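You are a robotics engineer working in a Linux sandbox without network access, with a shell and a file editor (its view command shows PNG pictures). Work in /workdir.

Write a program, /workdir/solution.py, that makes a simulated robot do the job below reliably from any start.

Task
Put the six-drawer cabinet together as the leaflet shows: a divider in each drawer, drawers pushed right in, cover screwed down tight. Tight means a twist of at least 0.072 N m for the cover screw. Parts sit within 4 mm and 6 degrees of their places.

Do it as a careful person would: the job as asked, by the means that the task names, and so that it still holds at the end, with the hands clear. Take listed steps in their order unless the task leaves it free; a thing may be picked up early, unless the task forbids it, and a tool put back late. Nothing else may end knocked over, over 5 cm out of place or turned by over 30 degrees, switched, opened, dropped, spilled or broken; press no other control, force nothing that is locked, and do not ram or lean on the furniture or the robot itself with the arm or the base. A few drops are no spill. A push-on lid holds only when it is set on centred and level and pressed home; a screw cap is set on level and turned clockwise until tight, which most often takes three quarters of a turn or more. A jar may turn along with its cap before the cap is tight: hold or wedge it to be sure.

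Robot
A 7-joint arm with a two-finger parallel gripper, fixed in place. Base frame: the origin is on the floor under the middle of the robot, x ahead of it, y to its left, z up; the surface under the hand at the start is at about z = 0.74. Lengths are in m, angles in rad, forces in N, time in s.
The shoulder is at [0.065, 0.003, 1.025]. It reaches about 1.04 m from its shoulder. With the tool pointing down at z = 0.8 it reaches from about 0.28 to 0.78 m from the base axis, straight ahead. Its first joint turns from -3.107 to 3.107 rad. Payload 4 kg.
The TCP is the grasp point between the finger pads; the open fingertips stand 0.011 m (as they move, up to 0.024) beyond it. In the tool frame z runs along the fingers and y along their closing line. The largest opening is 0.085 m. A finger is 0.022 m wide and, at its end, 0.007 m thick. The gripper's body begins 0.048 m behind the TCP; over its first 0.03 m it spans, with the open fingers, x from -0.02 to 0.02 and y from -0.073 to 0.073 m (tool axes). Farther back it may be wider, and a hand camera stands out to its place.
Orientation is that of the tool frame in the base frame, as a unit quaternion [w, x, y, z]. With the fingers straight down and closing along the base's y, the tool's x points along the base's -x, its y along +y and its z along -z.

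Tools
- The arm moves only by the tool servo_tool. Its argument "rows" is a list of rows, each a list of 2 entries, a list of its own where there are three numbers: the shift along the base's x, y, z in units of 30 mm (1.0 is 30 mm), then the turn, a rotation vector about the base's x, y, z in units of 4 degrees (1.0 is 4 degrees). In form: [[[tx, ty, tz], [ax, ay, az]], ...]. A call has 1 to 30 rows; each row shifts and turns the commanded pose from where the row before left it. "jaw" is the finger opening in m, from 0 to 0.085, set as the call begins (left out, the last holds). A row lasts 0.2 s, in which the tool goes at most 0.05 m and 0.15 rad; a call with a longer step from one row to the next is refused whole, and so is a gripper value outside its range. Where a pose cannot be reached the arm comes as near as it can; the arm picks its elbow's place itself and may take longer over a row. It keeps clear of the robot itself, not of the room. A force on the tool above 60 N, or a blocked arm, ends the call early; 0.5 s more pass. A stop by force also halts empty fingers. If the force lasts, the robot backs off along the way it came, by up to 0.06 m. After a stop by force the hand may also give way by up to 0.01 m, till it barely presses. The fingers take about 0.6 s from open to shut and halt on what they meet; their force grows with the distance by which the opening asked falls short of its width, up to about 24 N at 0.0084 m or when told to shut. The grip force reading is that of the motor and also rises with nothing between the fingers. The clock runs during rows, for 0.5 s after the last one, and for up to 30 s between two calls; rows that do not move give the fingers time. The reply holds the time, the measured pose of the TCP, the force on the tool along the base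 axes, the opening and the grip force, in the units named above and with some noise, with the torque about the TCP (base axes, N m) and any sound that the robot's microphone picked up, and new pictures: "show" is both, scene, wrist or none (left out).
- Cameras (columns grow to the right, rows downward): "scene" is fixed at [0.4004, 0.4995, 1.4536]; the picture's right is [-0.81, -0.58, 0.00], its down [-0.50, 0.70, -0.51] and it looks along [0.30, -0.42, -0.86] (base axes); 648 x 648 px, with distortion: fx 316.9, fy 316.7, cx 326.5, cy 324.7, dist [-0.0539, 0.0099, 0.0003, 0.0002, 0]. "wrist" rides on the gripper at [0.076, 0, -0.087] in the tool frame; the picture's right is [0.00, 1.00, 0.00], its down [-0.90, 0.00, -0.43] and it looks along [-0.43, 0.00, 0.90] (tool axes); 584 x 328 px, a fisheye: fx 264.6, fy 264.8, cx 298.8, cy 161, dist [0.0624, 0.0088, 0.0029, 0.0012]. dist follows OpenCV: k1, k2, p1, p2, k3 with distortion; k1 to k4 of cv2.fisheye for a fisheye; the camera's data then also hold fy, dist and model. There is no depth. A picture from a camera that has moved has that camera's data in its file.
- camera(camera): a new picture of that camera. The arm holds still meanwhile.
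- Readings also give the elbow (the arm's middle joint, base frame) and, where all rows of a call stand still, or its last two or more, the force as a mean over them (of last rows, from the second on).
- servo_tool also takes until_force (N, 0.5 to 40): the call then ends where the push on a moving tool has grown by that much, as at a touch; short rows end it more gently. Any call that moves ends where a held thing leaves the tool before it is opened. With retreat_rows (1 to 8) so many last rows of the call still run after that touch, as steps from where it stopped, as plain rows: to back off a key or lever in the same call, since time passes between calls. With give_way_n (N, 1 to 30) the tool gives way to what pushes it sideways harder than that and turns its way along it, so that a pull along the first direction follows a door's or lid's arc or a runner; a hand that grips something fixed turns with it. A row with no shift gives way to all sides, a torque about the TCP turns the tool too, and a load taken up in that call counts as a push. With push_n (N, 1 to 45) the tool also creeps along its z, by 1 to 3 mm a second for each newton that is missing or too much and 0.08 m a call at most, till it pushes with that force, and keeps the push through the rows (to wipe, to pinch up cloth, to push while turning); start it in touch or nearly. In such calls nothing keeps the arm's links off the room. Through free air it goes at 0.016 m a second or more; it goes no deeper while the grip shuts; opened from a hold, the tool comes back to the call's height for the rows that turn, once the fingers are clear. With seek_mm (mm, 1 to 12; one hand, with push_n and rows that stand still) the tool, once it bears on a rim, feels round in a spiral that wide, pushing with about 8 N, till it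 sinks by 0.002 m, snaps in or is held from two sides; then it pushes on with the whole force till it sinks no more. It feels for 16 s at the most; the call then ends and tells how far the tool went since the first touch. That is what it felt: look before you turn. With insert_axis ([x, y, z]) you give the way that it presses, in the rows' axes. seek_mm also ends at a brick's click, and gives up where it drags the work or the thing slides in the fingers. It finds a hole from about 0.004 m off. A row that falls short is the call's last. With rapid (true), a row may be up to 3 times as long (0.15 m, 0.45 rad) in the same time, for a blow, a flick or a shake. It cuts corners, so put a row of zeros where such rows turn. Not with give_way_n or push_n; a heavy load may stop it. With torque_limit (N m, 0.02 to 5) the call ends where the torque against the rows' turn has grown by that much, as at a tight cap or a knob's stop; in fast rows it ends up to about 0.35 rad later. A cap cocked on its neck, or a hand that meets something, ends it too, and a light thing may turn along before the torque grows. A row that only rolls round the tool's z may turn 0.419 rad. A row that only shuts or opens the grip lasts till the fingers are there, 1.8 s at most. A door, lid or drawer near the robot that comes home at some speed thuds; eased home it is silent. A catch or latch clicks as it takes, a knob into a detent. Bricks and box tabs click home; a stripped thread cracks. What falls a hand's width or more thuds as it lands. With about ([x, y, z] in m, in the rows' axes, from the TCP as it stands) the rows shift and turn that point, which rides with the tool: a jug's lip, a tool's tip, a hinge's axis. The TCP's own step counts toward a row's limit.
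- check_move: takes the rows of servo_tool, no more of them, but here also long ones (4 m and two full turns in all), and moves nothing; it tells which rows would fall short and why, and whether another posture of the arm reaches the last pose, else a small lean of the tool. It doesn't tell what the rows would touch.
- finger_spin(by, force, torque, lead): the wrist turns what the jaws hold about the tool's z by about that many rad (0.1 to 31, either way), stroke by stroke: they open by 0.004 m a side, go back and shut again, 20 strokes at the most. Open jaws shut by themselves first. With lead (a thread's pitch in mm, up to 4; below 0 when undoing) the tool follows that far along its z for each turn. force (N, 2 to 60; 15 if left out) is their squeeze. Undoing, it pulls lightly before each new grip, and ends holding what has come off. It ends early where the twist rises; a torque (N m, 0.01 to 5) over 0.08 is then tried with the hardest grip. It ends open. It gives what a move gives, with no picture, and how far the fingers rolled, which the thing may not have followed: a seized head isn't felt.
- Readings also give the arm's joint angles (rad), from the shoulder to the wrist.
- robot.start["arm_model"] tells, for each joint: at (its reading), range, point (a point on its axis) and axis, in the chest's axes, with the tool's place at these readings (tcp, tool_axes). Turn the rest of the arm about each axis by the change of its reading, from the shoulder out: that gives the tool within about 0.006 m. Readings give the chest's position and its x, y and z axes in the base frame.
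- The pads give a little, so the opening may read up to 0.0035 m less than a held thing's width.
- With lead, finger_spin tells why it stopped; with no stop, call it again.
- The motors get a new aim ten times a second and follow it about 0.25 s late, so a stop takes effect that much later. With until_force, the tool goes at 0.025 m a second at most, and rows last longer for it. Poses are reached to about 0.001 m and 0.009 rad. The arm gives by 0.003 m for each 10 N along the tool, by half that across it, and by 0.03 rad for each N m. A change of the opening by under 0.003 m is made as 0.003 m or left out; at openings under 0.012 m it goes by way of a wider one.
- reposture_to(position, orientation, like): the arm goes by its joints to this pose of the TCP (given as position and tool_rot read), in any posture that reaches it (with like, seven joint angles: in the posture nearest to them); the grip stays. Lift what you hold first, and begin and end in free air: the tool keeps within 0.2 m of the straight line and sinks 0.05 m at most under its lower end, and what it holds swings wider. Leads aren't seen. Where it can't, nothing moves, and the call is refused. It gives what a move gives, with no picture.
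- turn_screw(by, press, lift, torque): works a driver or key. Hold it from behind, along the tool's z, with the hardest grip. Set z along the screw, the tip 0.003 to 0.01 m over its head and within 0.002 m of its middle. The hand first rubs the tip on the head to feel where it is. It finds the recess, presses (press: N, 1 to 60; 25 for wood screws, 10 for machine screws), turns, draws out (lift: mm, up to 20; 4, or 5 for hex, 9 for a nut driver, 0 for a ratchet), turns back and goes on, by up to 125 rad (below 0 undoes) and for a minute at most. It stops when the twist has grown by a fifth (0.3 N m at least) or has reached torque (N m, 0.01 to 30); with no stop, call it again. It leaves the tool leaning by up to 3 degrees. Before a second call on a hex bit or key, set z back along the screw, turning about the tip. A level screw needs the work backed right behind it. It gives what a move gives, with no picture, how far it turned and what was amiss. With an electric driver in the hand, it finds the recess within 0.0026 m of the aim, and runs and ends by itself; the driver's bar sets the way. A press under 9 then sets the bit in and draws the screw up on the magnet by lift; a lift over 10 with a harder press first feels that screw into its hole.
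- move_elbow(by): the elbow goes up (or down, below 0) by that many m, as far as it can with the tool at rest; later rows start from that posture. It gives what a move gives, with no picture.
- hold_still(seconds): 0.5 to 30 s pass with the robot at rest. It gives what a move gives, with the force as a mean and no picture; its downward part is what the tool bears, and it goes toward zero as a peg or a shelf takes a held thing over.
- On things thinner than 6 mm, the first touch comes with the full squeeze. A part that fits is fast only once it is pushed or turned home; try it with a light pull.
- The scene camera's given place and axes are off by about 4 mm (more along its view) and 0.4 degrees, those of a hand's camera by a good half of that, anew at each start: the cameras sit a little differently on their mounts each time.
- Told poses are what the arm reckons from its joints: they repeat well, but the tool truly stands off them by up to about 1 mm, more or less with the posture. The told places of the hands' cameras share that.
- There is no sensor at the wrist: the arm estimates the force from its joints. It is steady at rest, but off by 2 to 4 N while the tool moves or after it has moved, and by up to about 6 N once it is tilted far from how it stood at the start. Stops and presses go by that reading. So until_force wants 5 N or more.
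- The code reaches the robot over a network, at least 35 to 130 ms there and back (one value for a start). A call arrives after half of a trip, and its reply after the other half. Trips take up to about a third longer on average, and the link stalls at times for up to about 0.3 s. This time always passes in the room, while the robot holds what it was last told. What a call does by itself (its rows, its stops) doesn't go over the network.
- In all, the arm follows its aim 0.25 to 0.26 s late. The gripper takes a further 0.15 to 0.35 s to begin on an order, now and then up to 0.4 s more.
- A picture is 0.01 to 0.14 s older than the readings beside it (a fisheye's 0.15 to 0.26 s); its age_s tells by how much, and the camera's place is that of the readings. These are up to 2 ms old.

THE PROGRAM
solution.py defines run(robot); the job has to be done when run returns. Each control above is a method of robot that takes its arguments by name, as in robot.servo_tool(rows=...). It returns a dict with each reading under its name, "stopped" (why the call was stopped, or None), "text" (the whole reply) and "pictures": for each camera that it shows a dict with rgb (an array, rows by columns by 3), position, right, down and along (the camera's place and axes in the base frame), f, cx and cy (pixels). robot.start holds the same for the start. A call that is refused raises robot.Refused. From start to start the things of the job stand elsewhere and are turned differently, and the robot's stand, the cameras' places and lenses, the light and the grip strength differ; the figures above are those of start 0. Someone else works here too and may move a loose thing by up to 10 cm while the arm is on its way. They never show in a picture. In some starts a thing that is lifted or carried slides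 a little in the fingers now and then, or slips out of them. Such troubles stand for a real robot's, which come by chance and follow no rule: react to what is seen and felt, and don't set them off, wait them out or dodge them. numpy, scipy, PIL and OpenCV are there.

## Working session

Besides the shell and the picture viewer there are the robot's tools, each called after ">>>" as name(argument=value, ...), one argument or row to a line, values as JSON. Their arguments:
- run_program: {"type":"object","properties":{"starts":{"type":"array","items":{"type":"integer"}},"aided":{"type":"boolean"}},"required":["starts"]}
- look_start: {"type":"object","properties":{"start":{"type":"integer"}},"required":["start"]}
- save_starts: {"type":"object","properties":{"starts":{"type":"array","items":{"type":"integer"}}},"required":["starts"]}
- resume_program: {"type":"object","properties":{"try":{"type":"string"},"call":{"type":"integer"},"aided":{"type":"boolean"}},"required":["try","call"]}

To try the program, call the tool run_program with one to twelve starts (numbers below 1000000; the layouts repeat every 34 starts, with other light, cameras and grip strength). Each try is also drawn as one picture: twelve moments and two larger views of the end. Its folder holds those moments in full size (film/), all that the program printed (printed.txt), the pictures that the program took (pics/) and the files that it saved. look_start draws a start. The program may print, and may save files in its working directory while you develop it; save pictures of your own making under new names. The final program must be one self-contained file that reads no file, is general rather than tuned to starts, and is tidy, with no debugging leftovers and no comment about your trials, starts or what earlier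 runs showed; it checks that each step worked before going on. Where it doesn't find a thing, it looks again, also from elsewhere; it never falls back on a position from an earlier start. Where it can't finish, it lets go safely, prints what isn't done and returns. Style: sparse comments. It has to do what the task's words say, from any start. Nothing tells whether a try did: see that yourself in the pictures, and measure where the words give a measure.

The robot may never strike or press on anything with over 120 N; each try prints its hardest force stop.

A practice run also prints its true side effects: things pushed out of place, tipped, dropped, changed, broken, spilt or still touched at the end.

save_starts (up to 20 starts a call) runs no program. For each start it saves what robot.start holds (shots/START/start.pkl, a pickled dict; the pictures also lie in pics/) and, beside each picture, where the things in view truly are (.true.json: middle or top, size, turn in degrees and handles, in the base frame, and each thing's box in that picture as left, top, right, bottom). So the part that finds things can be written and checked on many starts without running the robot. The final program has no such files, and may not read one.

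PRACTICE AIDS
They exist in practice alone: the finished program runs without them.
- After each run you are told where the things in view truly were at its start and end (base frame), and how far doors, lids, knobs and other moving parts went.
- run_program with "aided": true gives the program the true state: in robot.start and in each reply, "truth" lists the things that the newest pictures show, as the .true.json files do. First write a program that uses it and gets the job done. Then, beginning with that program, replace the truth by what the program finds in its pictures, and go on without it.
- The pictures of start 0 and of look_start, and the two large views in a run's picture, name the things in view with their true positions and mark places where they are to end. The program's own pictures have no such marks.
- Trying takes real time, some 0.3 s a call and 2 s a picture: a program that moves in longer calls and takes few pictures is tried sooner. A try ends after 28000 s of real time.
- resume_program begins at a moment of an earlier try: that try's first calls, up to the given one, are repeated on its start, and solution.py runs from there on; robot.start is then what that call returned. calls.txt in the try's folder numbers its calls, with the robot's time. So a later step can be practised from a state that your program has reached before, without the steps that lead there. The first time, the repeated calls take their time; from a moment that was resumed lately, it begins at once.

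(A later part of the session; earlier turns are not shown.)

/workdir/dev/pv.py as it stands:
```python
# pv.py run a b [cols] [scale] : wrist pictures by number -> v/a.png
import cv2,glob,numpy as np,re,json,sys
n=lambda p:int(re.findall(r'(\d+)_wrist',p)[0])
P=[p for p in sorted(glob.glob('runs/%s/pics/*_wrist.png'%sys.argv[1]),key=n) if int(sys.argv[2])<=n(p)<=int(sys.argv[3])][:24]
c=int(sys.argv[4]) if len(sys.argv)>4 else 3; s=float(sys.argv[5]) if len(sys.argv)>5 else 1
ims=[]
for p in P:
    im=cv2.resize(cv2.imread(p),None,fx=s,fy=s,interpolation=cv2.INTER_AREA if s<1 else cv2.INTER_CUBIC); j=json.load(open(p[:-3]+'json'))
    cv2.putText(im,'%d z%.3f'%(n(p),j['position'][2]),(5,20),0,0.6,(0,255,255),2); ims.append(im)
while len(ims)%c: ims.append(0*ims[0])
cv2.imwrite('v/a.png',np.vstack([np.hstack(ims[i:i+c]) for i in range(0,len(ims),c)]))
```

>>> resume_program(
  try="053_start66",
  call=391,
)

```text
start 66: the program ran to its end; ended at 926 s after 0 calls; force stops 0; side effects: six screw is still touched; picture: runs/054_start66/film.png
truly, at the start (base frame, m): cabinet frame middle [0.413, 0.055, 0.786], turned -173.0 degrees; cabinet back panel middle [0.508, -0.255, 0.78], turned -89.0 degrees; cabinet shelf middle [0.601, -0.189, 0.758], turned -89.0 degrees; blue plastic drawer middle [0.424, 0.278, 0.756], turned -85.0 degrees; white divider middle [0.359, 0.174, 0.758], turned -85.0 degrees; blue plastic drawer middle [0.412, 0.46, 0.756], turned -107.0 degrees; white divider middle [0.393, 0.177, 0.758], turned -85.0 degrees; blue plastic drawer middle [0.587, 0.348, 0.756], turned -88.0 degrees; white divider middle [0.427, 0.18, 0.758], turned -85.0 degrees; yellow plastic drawer middle [0.437, 0.359, 0.756], turned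 -93.0 degrees; white divider middle [0.461, 0.183, 0.758], turned -85.0 degrees; yellow plastic drawer middle [0.56, 0.267, 0.756], turned -91.0 degrees; white divider middle [0.495, 0.186, 0.758], turned -85.0 degrees; yellow plastic drawer middle [0.643, 0.509, 0.756], turned -61.0 degrees; white divider middle [0.529, 0.189, 0.758], turned -85.0 degrees; cabinet cover middle [0.384, -0.157, 0.762], turned -78.0 degrees
truly, at the end (base frame, m): cabinet frame middle [0.414, 0.056, 0.786], turned -173.0 degrees; cabinet shelf middle [0.414, 0.059, 0.808], turned 7.0 degrees; blue plastic drawer middle [0.357, 0.056, 0.772], turned -173.0 degrees; blue plastic drawer middle [0.414, 0.064, 0.772], turned -173.0 degrees; blue plastic drawer middle [0.469, 0.074, 0.772], turned -172.0 degrees; yellow plastic drawer middle [0.469, 0.075, 0.81], turned -172.0 degrees; yellow plastic drawer middle [0.413, 0.067, 0.81], turned -172.0 degrees; yellow plastic drawer middle [0.356, 0.057, 0.81], turned -172.0 degrees; cabinet cover middle [0.414, 0.056, 0.848], turned 7.0 degrees; cover screw middle [0.665, 0.096, 0.743], turned -140.0 degrees; cover screw middle [0.507, 0.068, 0.832], turned -22.0 degrees; slotted divider block middle [0.463, 0.183, 0.747], turned -85.0 degrees; leaflet middle [0.828, 0.053, 0.873], turned -80.0 degrees; slotted panel block middle [0.508, -0.255, 0.75], turned -89.0 degrees
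[0.521, 0.0687, 0.8573] [-2.1, 0.8, 0.0] 0.009 stopped in row 7: the force on the tool changed by as much as was asked; the commanded pose now lies on the row's line, as far along as the tool got
time: 926.4
position: [0.521, 0.0687, 0.8573]
tool_rot: [-0.001, 0.986, 0.061, -0.155]
force: [-2.1, 0.8, 0.0]
torque: [-0.33, -0.08, 0.11]
width: 0.009
grasp_force: 32.3
joint angles: [0.026, 0.796, -0.192, 1.358, 0.099, 1.311, -0.099]
elbow: [0.36, 0.0021, 1.32]
joints allow a turn about the tool's z of: [3.84, -3.84]
chest position: [0.0001, 0.0001, 1.025]
chest axes: [[1.0, 0.0, 0.0], [0.0, 1.0, 0.0], [0.0, 0.0, 1.0]]
stopped in row 7: the force on the tool changed by as much as was asked; the commanded pose now lies on the row's line, as far along as the tool got
```

>>> resume_program(
  try="053_start66",
  call=386,
)

```text
start 66: the program ran to its end; ended at 920 s after 0 calls; force stops 0; side effects: six screw is still touched; picture: runs/055_start66/film.png
truly, at the start (base frame, m): cabinet frame middle [0.413, 0.055, 0.786], turned -173.0 degrees; cabinet back panel middle [0.508, -0.255, 0.78], turned -89.0 degrees; cabinet shelf middle [0.601, -0.189, 0.758], turned -89.0 degrees; blue plastic drawer middle [0.424, 0.278, 0.756], turned -85.0 degrees; white divider middle [0.359, 0.174, 0.758], turned -85.0 degrees; blue plastic drawer middle [0.412, 0.46, 0.756], turned -107.0 degrees; white divider middle [0.393, 0.177, 0.758], turned -85.0 degrees; blue plastic drawer middle [0.587, 0.348, 0.756], turned -88.0 degrees; white divider middle [0.427, 0.18, 0.758], turned -85.0 degrees; yellow plastic drawer middle [0.437, 0.359, 0.756], turned -93.0 degrees; white divider middle [0.461, 0.183, 0.758], turned -85.0 degrees; yellow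 plastic drawer middle [0.56, 0.267, 0.756], turned -91.0 degrees; white divider middle [0.495, 0.186, 0.758], turned -85.0 degrees; yellow plastic drawer middle [0.643, 0.509, 0.756], turned -61.0 degrees; white divider middle [0.529, 0.189, 0.758], turned -85.0 degrees; cabinet cover middle [0.384, -0.157, 0.762], turned -78.0 degrees
truly, at the end (base frame, m): cabinet frame middle [0.413, 0.055, 0.786], turned -173.0 degrees; cabinet shelf middle [0.413, 0.058, 0.808], turned 7.0 degrees; blue plastic drawer middle [0.356, 0.055, 0.772], turned -173.0 degrees; blue plastic drawer middle [0.413, 0.062, 0.772], turned -172.0 degrees; blue plastic drawer middle [0.469, 0.069, 0.772], turned -173.0 degrees; yellow plastic drawer middle [0.469, 0.069, 0.81], turned -173.0 degrees; yellow plastic drawer middle [0.412, 0.062, 0.81], turned -173.0 degrees; yellow plastic drawer middle [0.356, 0.055, 0.81], turned -173.0 degrees; cabinet cover middle [0.413, 0.055, 0.848], turned 7.0 degrees; cover screw middle [0.665, 0.096, 0.743], turned -140.0 degrees; cover screw middle [0.508, 0.068, 0.837], turned -10.0 degrees; slotted divider block middle [0.463, 0.183, 0.747], turned -85.0 degrees; leaflet middle [0.828, 0.053, 0.873], turned -80.0 degrees; slotted panel block middle [0.508, -0.255, 0.75], turned -89.0 degrees
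[0.5215, 0.0691, 0.8617] [-3.0, 0.7, -0.6] 0.0093 stopped in row 6: the force on the tool changed by as much as was asked; the commanded pose now lies on the row's line, as far along as the tool got
time: 920.0
position: [0.5215, 0.0691, 0.8617]
tool_rot: [-0.005, 0.985, 0.06, -0.16]
force: [-3.0, 0.7, -0.6]
torque: [-0.24, -0.3, 0.15]
width: 0.0093
grasp_force: 32.3
joint angles: [0.023, 0.798, -0.195, 1.34, 0.096, 1.333, -0.096]
elbow: [0.36, 0.0011, 1.32]
joints allow a turn about the tool's z of: [3.84, -3.84]
chest position: [0.0001, 0.0001, 1.025]
chest axes: [[1.0, 0.0, 0.0], [0.0, 1.0, 0.0], [0.0, 0.0, 1.0]]
stopped in row 6: the force on the tool changed by as much as was asked; the commanded pose now lies on the row's line, as far along as the tool got
```

```bash
cd /workdir; ls runs/053_start64/pics/*wrist.png | sed 's/.*\///;s/_wrist.png//' | sort -n | tr '\n' ' ' | cut -c1-1900
```

```text
000 003 004 005 007 008 009 011 012 013 015 016 018 019 021 024 026 029 032 036 038 040 049 050 051 053 054 058 060 062 065 068 071 072 076 081 082 083 084 085 087 088 089 090 091 092 095 096 098 102 103 104 105 106 108 109 110 111 112 115 118 120 125 126 129 131 132 136 138 141 143 145 146 147 148 149 150 151 152 153 156 159 162 166 167 170 172 174 177 179 182 183 187 189 190 193 195 197 198 202 204 205 208 210 212 213 217 219 220 223 225 227 228 231 232 235 237 238 252 254 256 258 261 265 266 269 271 274 275 279 281 282 285 287 290 293 295 296 297 298 299 300 301 302 303 306 309 311 315 316 319 321 322 326 328 331 332 335 337 338 341 343 346 347 350 352 353 363 365 367 368 372 374 375 378 380 382 383 385 388 391 394 395 402 404 406 407 409 411 413 416 418 421 534 535 553 554 572 573 584 585 596 598 602 603 604 605 606 607 608 609 610 611 612 614 616 618 621 623 627 629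 633 634 636 638 642 643 644 645 646 647 648 649 650 651 652 655 656 658 662 664 668 670 672 676 678 681 696 697 698 699 700 704 705 706 707 708 709 710 711 712 713 714 716 720 721 722 723 724 725 726 727 728 729 730 731 732 734 736 738 739 742 744 746 748 750 754 755 756 757 758 759 760 761 762 763 764 766 769 770 771 772 773 774 775 776 777 778 779 780 782 784 786 788 790 791 793 795 797 799 803 804 805 806 807 808 809 810 811 812 813 815 818 819 820 821 822 823 825 826 827 828 829 831 833 835 836 838 840 841 842 844 846 849 850 855 857 858 859 860 861 862 863 864 865 866 867 869 872 873 874 875 876 877 878 879 880 881 882 884 887 888 889 890 891 893 895 897 899 901 905 906 907 908 909 910 911 912 913 914 915 917 920 921 922 923 924 925 926 927 928 929 930 932 934 936 937 939 941 943 945 947 948 950 954 955 956 957 958 959 960 961 962 963 964 966 969 970 971 972 973 974 975 976 977 978 979 980 981 983 984 986 988 989 991 993 995 996 997 1002 1004 1005 1006 1007 1008 1009 1010 1011 1012 1013 1014 1016
```

View /workdir/runs/053_start64/film.png

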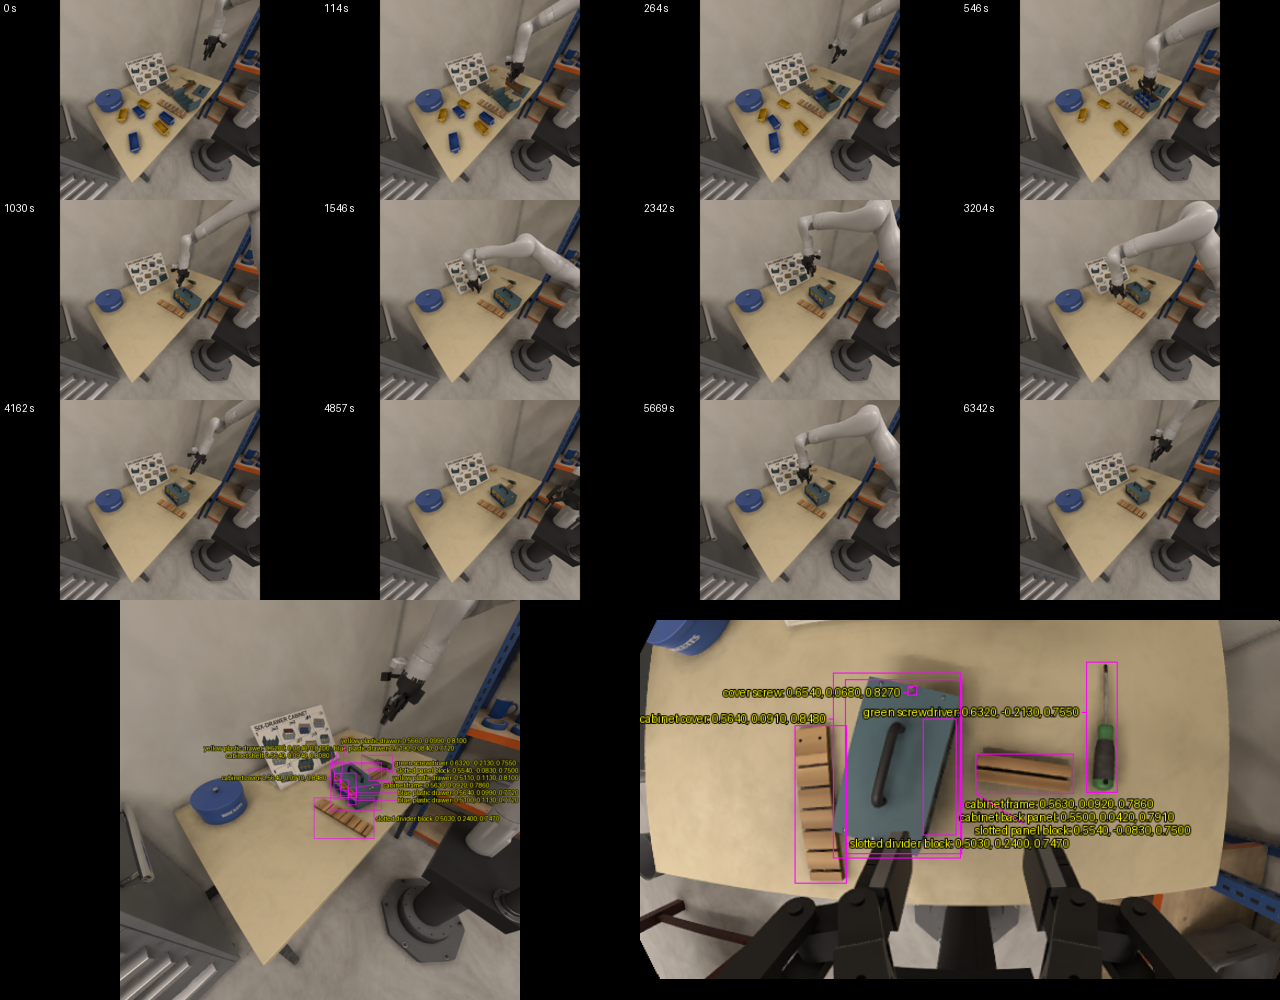

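```bash
cd /workdir; python dev/pv.py 053_start64 596 643 4 0.75; cp v/a.png v/b.png; python dev/pv.py 053_start64 644 704 4 0.75
```

```text
(no output)
```

View /workdir/v/b.png

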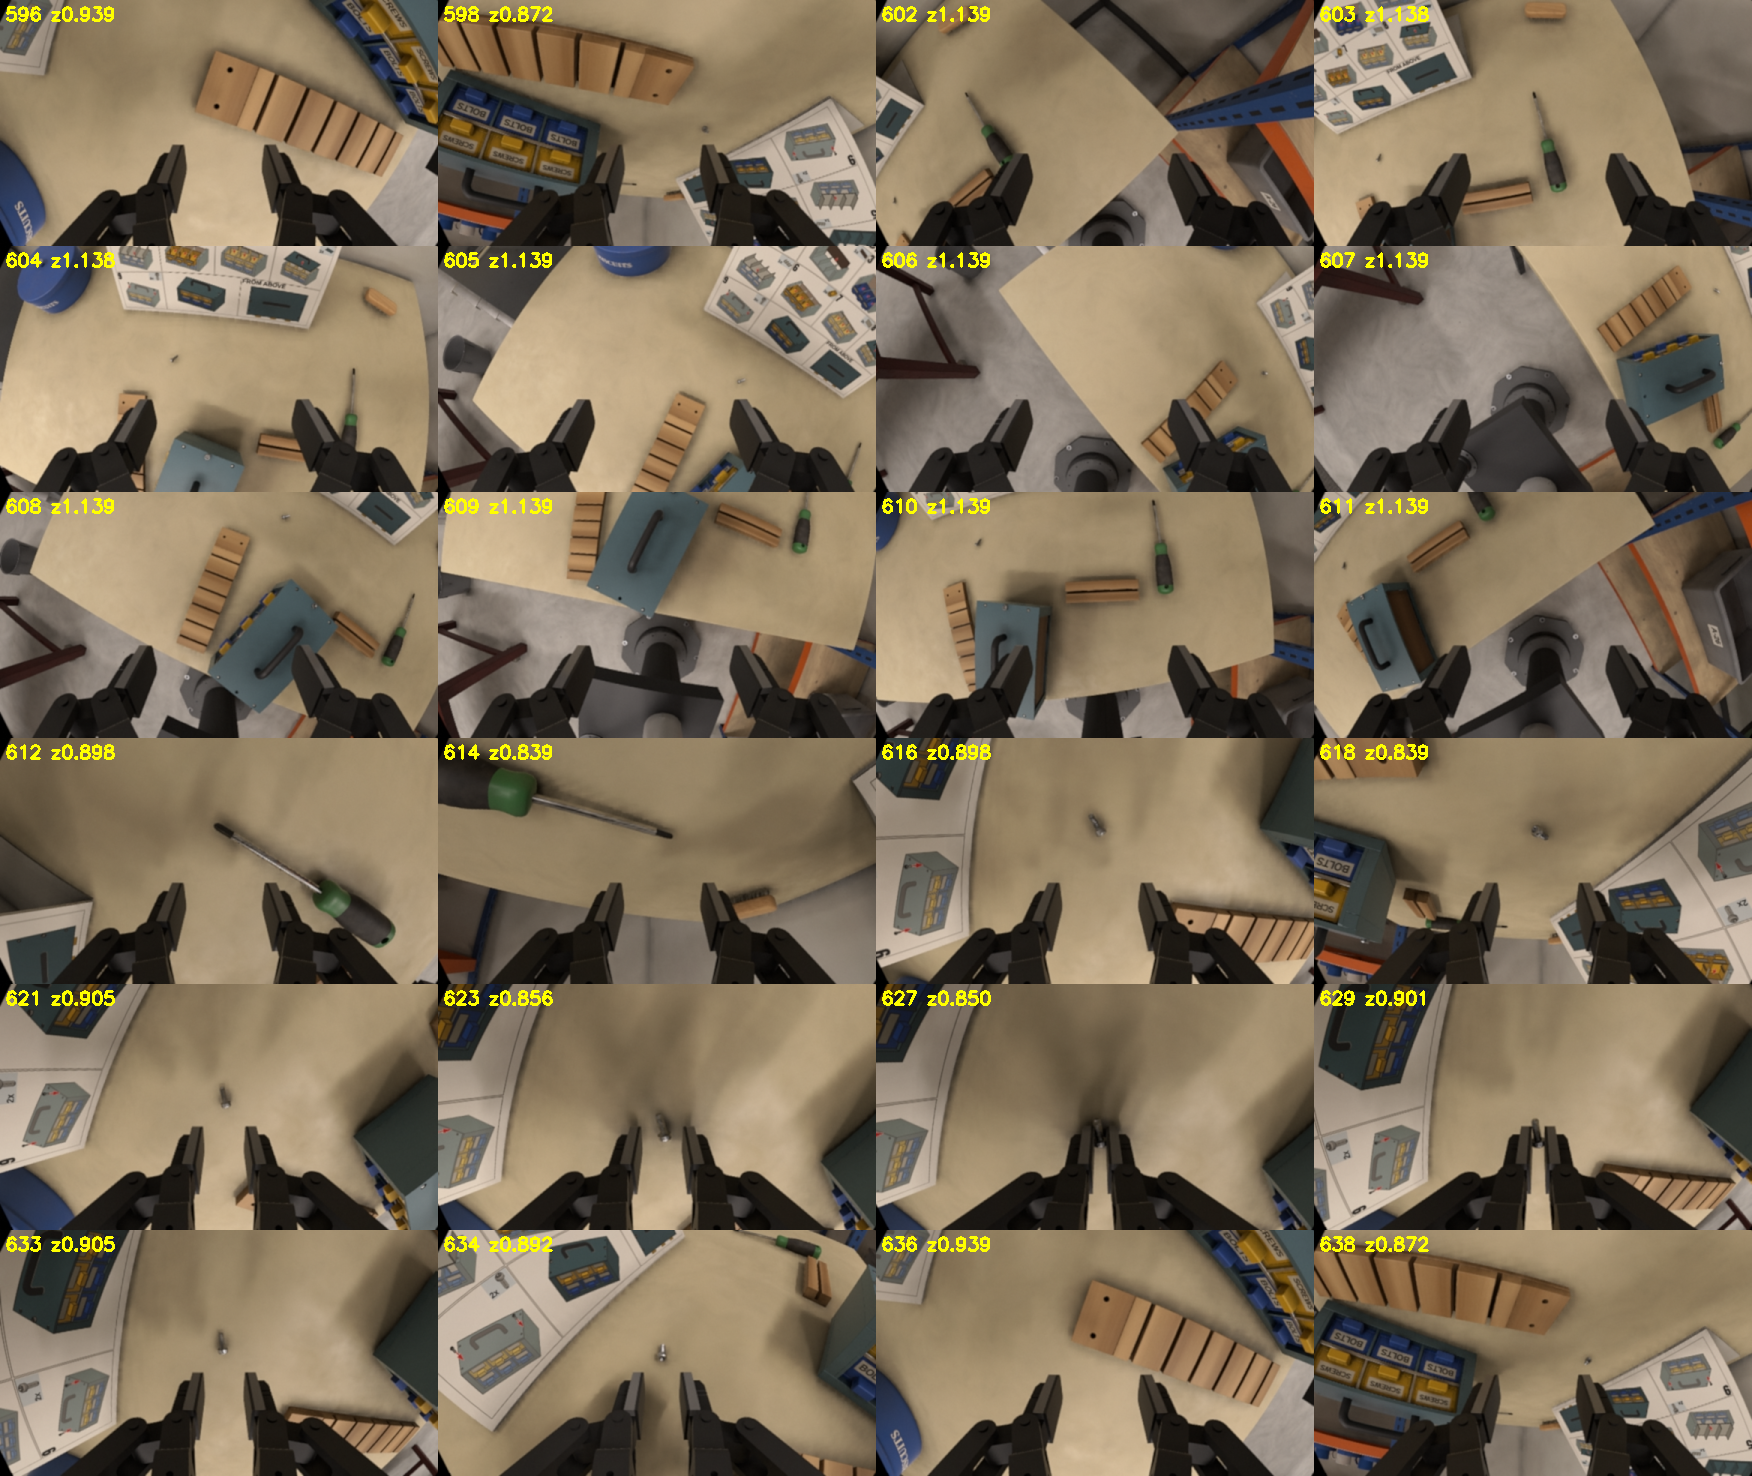

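View /workdir/v/a.png

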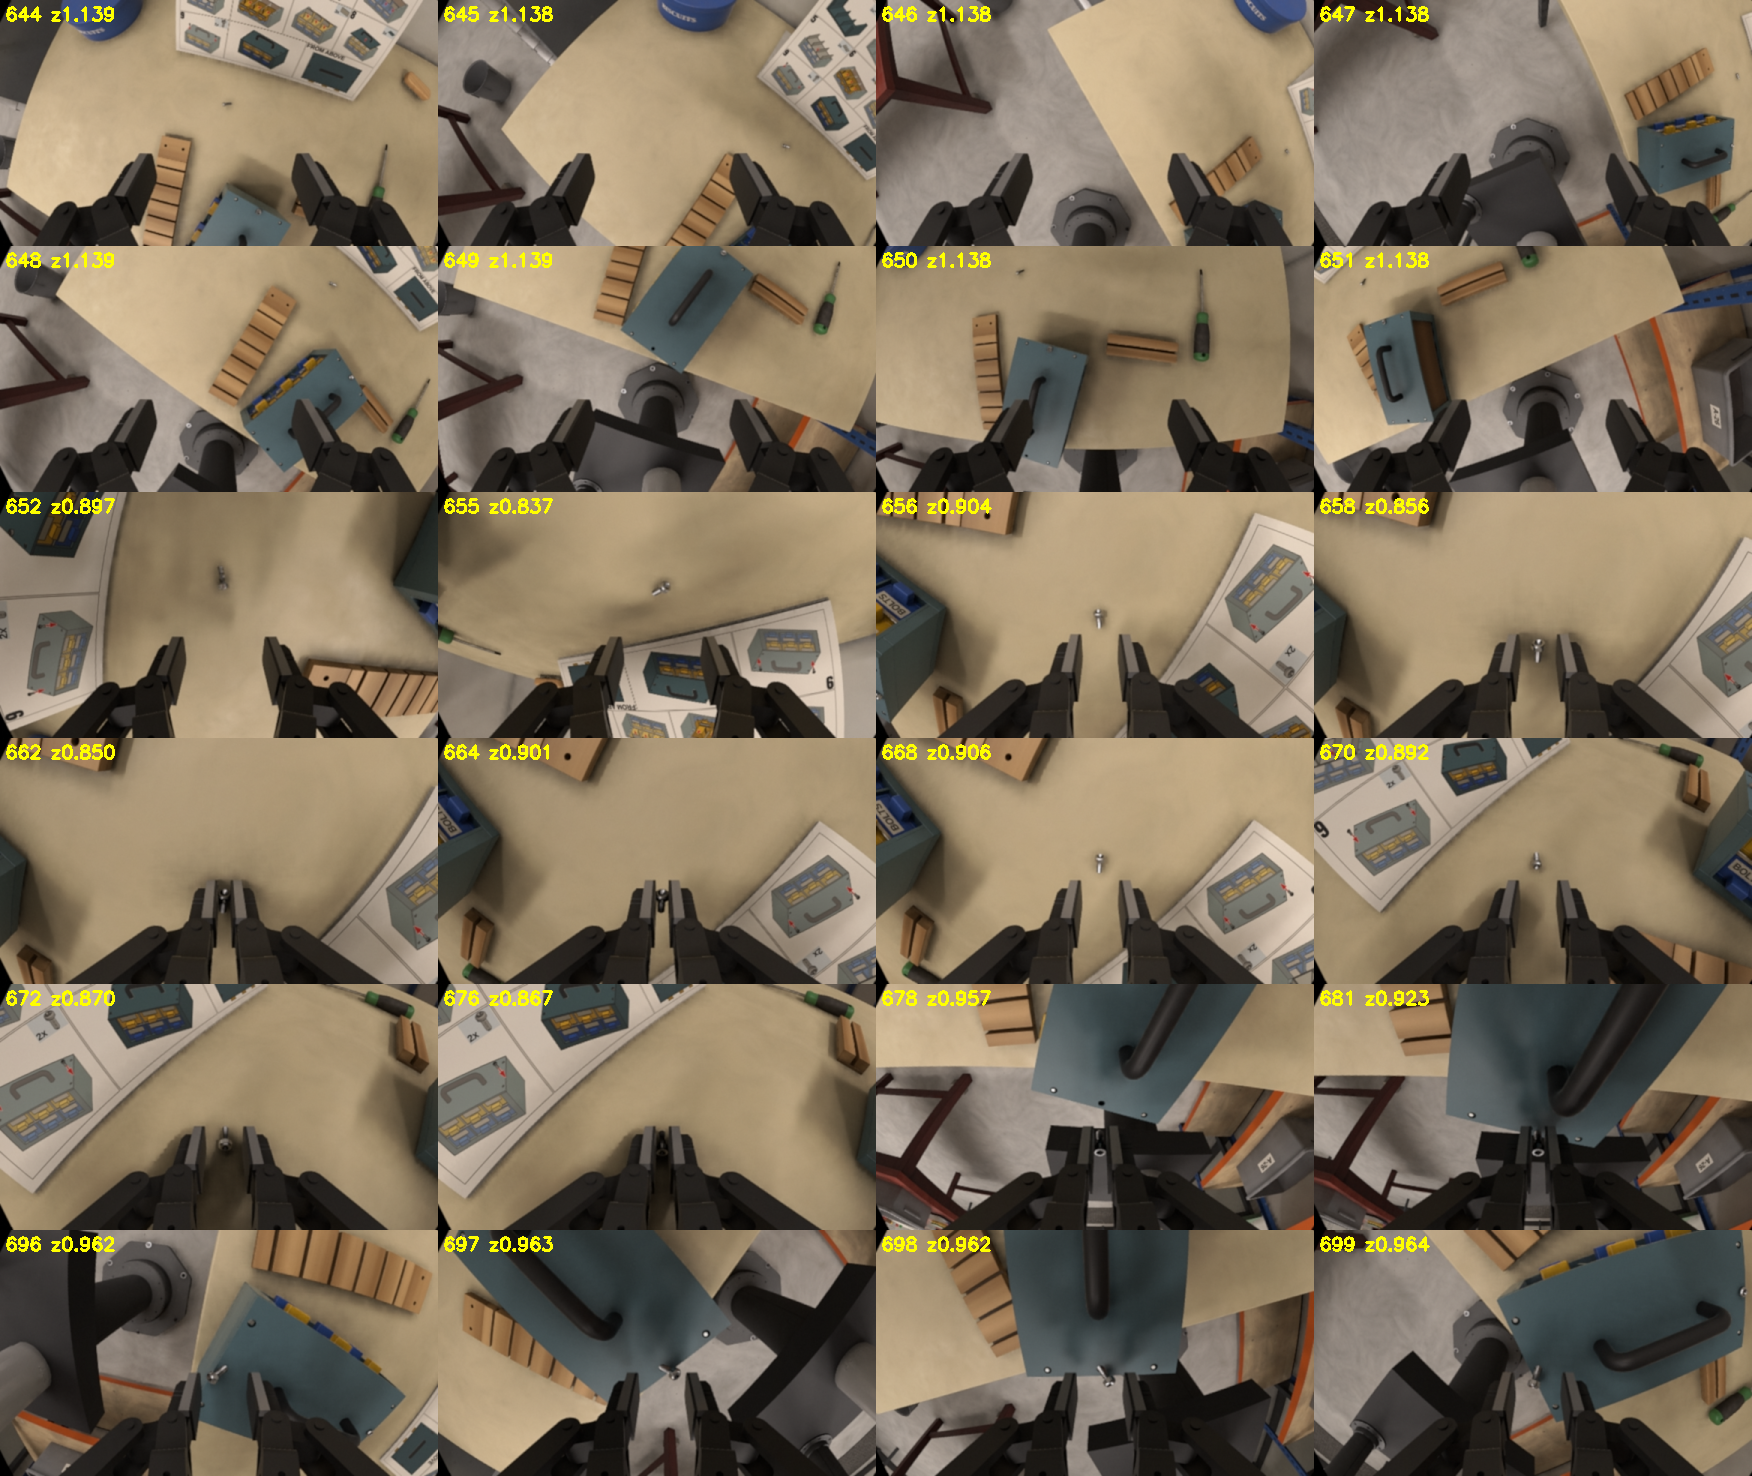

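```bash
cd /workdir && python - <<'E'
import cv2,numpy as np,glob,json
ims=[]
for n in (676,678,681,696,697,698,699):
    im=cv2.imread('runs/053_start64/pics/%03d_wrist.png'%n)[140:260,239:359]
    im=(255*(im/255)**0.7).astype(np.uint8)
    im=cv2.resize(im,(420,420),interpolation=cv2.INTER_CUBIC); cv2.putText(im,str(n),(5,20),0,0.7,(0,0,255),2); ims.append(im)
ims.append(0*ims[0])
cv2.imwrite('v/b.png',np.vstack([np.hstack(ims[i:i+4]) for i in (0,4)]))
E
python dev/pv.py 053_start64 700 738 4 0.75; sed -n 615,645p runs/053_start64/calls.txt | awk '{printf "%s:%s ", $1,$2} END{print ""}'
```

```text
615:1600.0 616:1603.8 617:1605.2 618:1607.1 619:1608.0 620:1608.8 621:1609.7 622:1610.9 623:1612.5 624:1617.7 625:1619.8 626:1622.5 627:1623.4 628:1624.7 629:1625.5 630:1626.2 631:1627.0 632:1627.8 633:1628.5 634:1629.3 635:1630.1 636:1630.8 637:1631.6 638:1634.4 639:1635.4 640:1636.6 641:1640.8 642:1647.1 643:1649.6 644:1653.0 645:1656.8 
```

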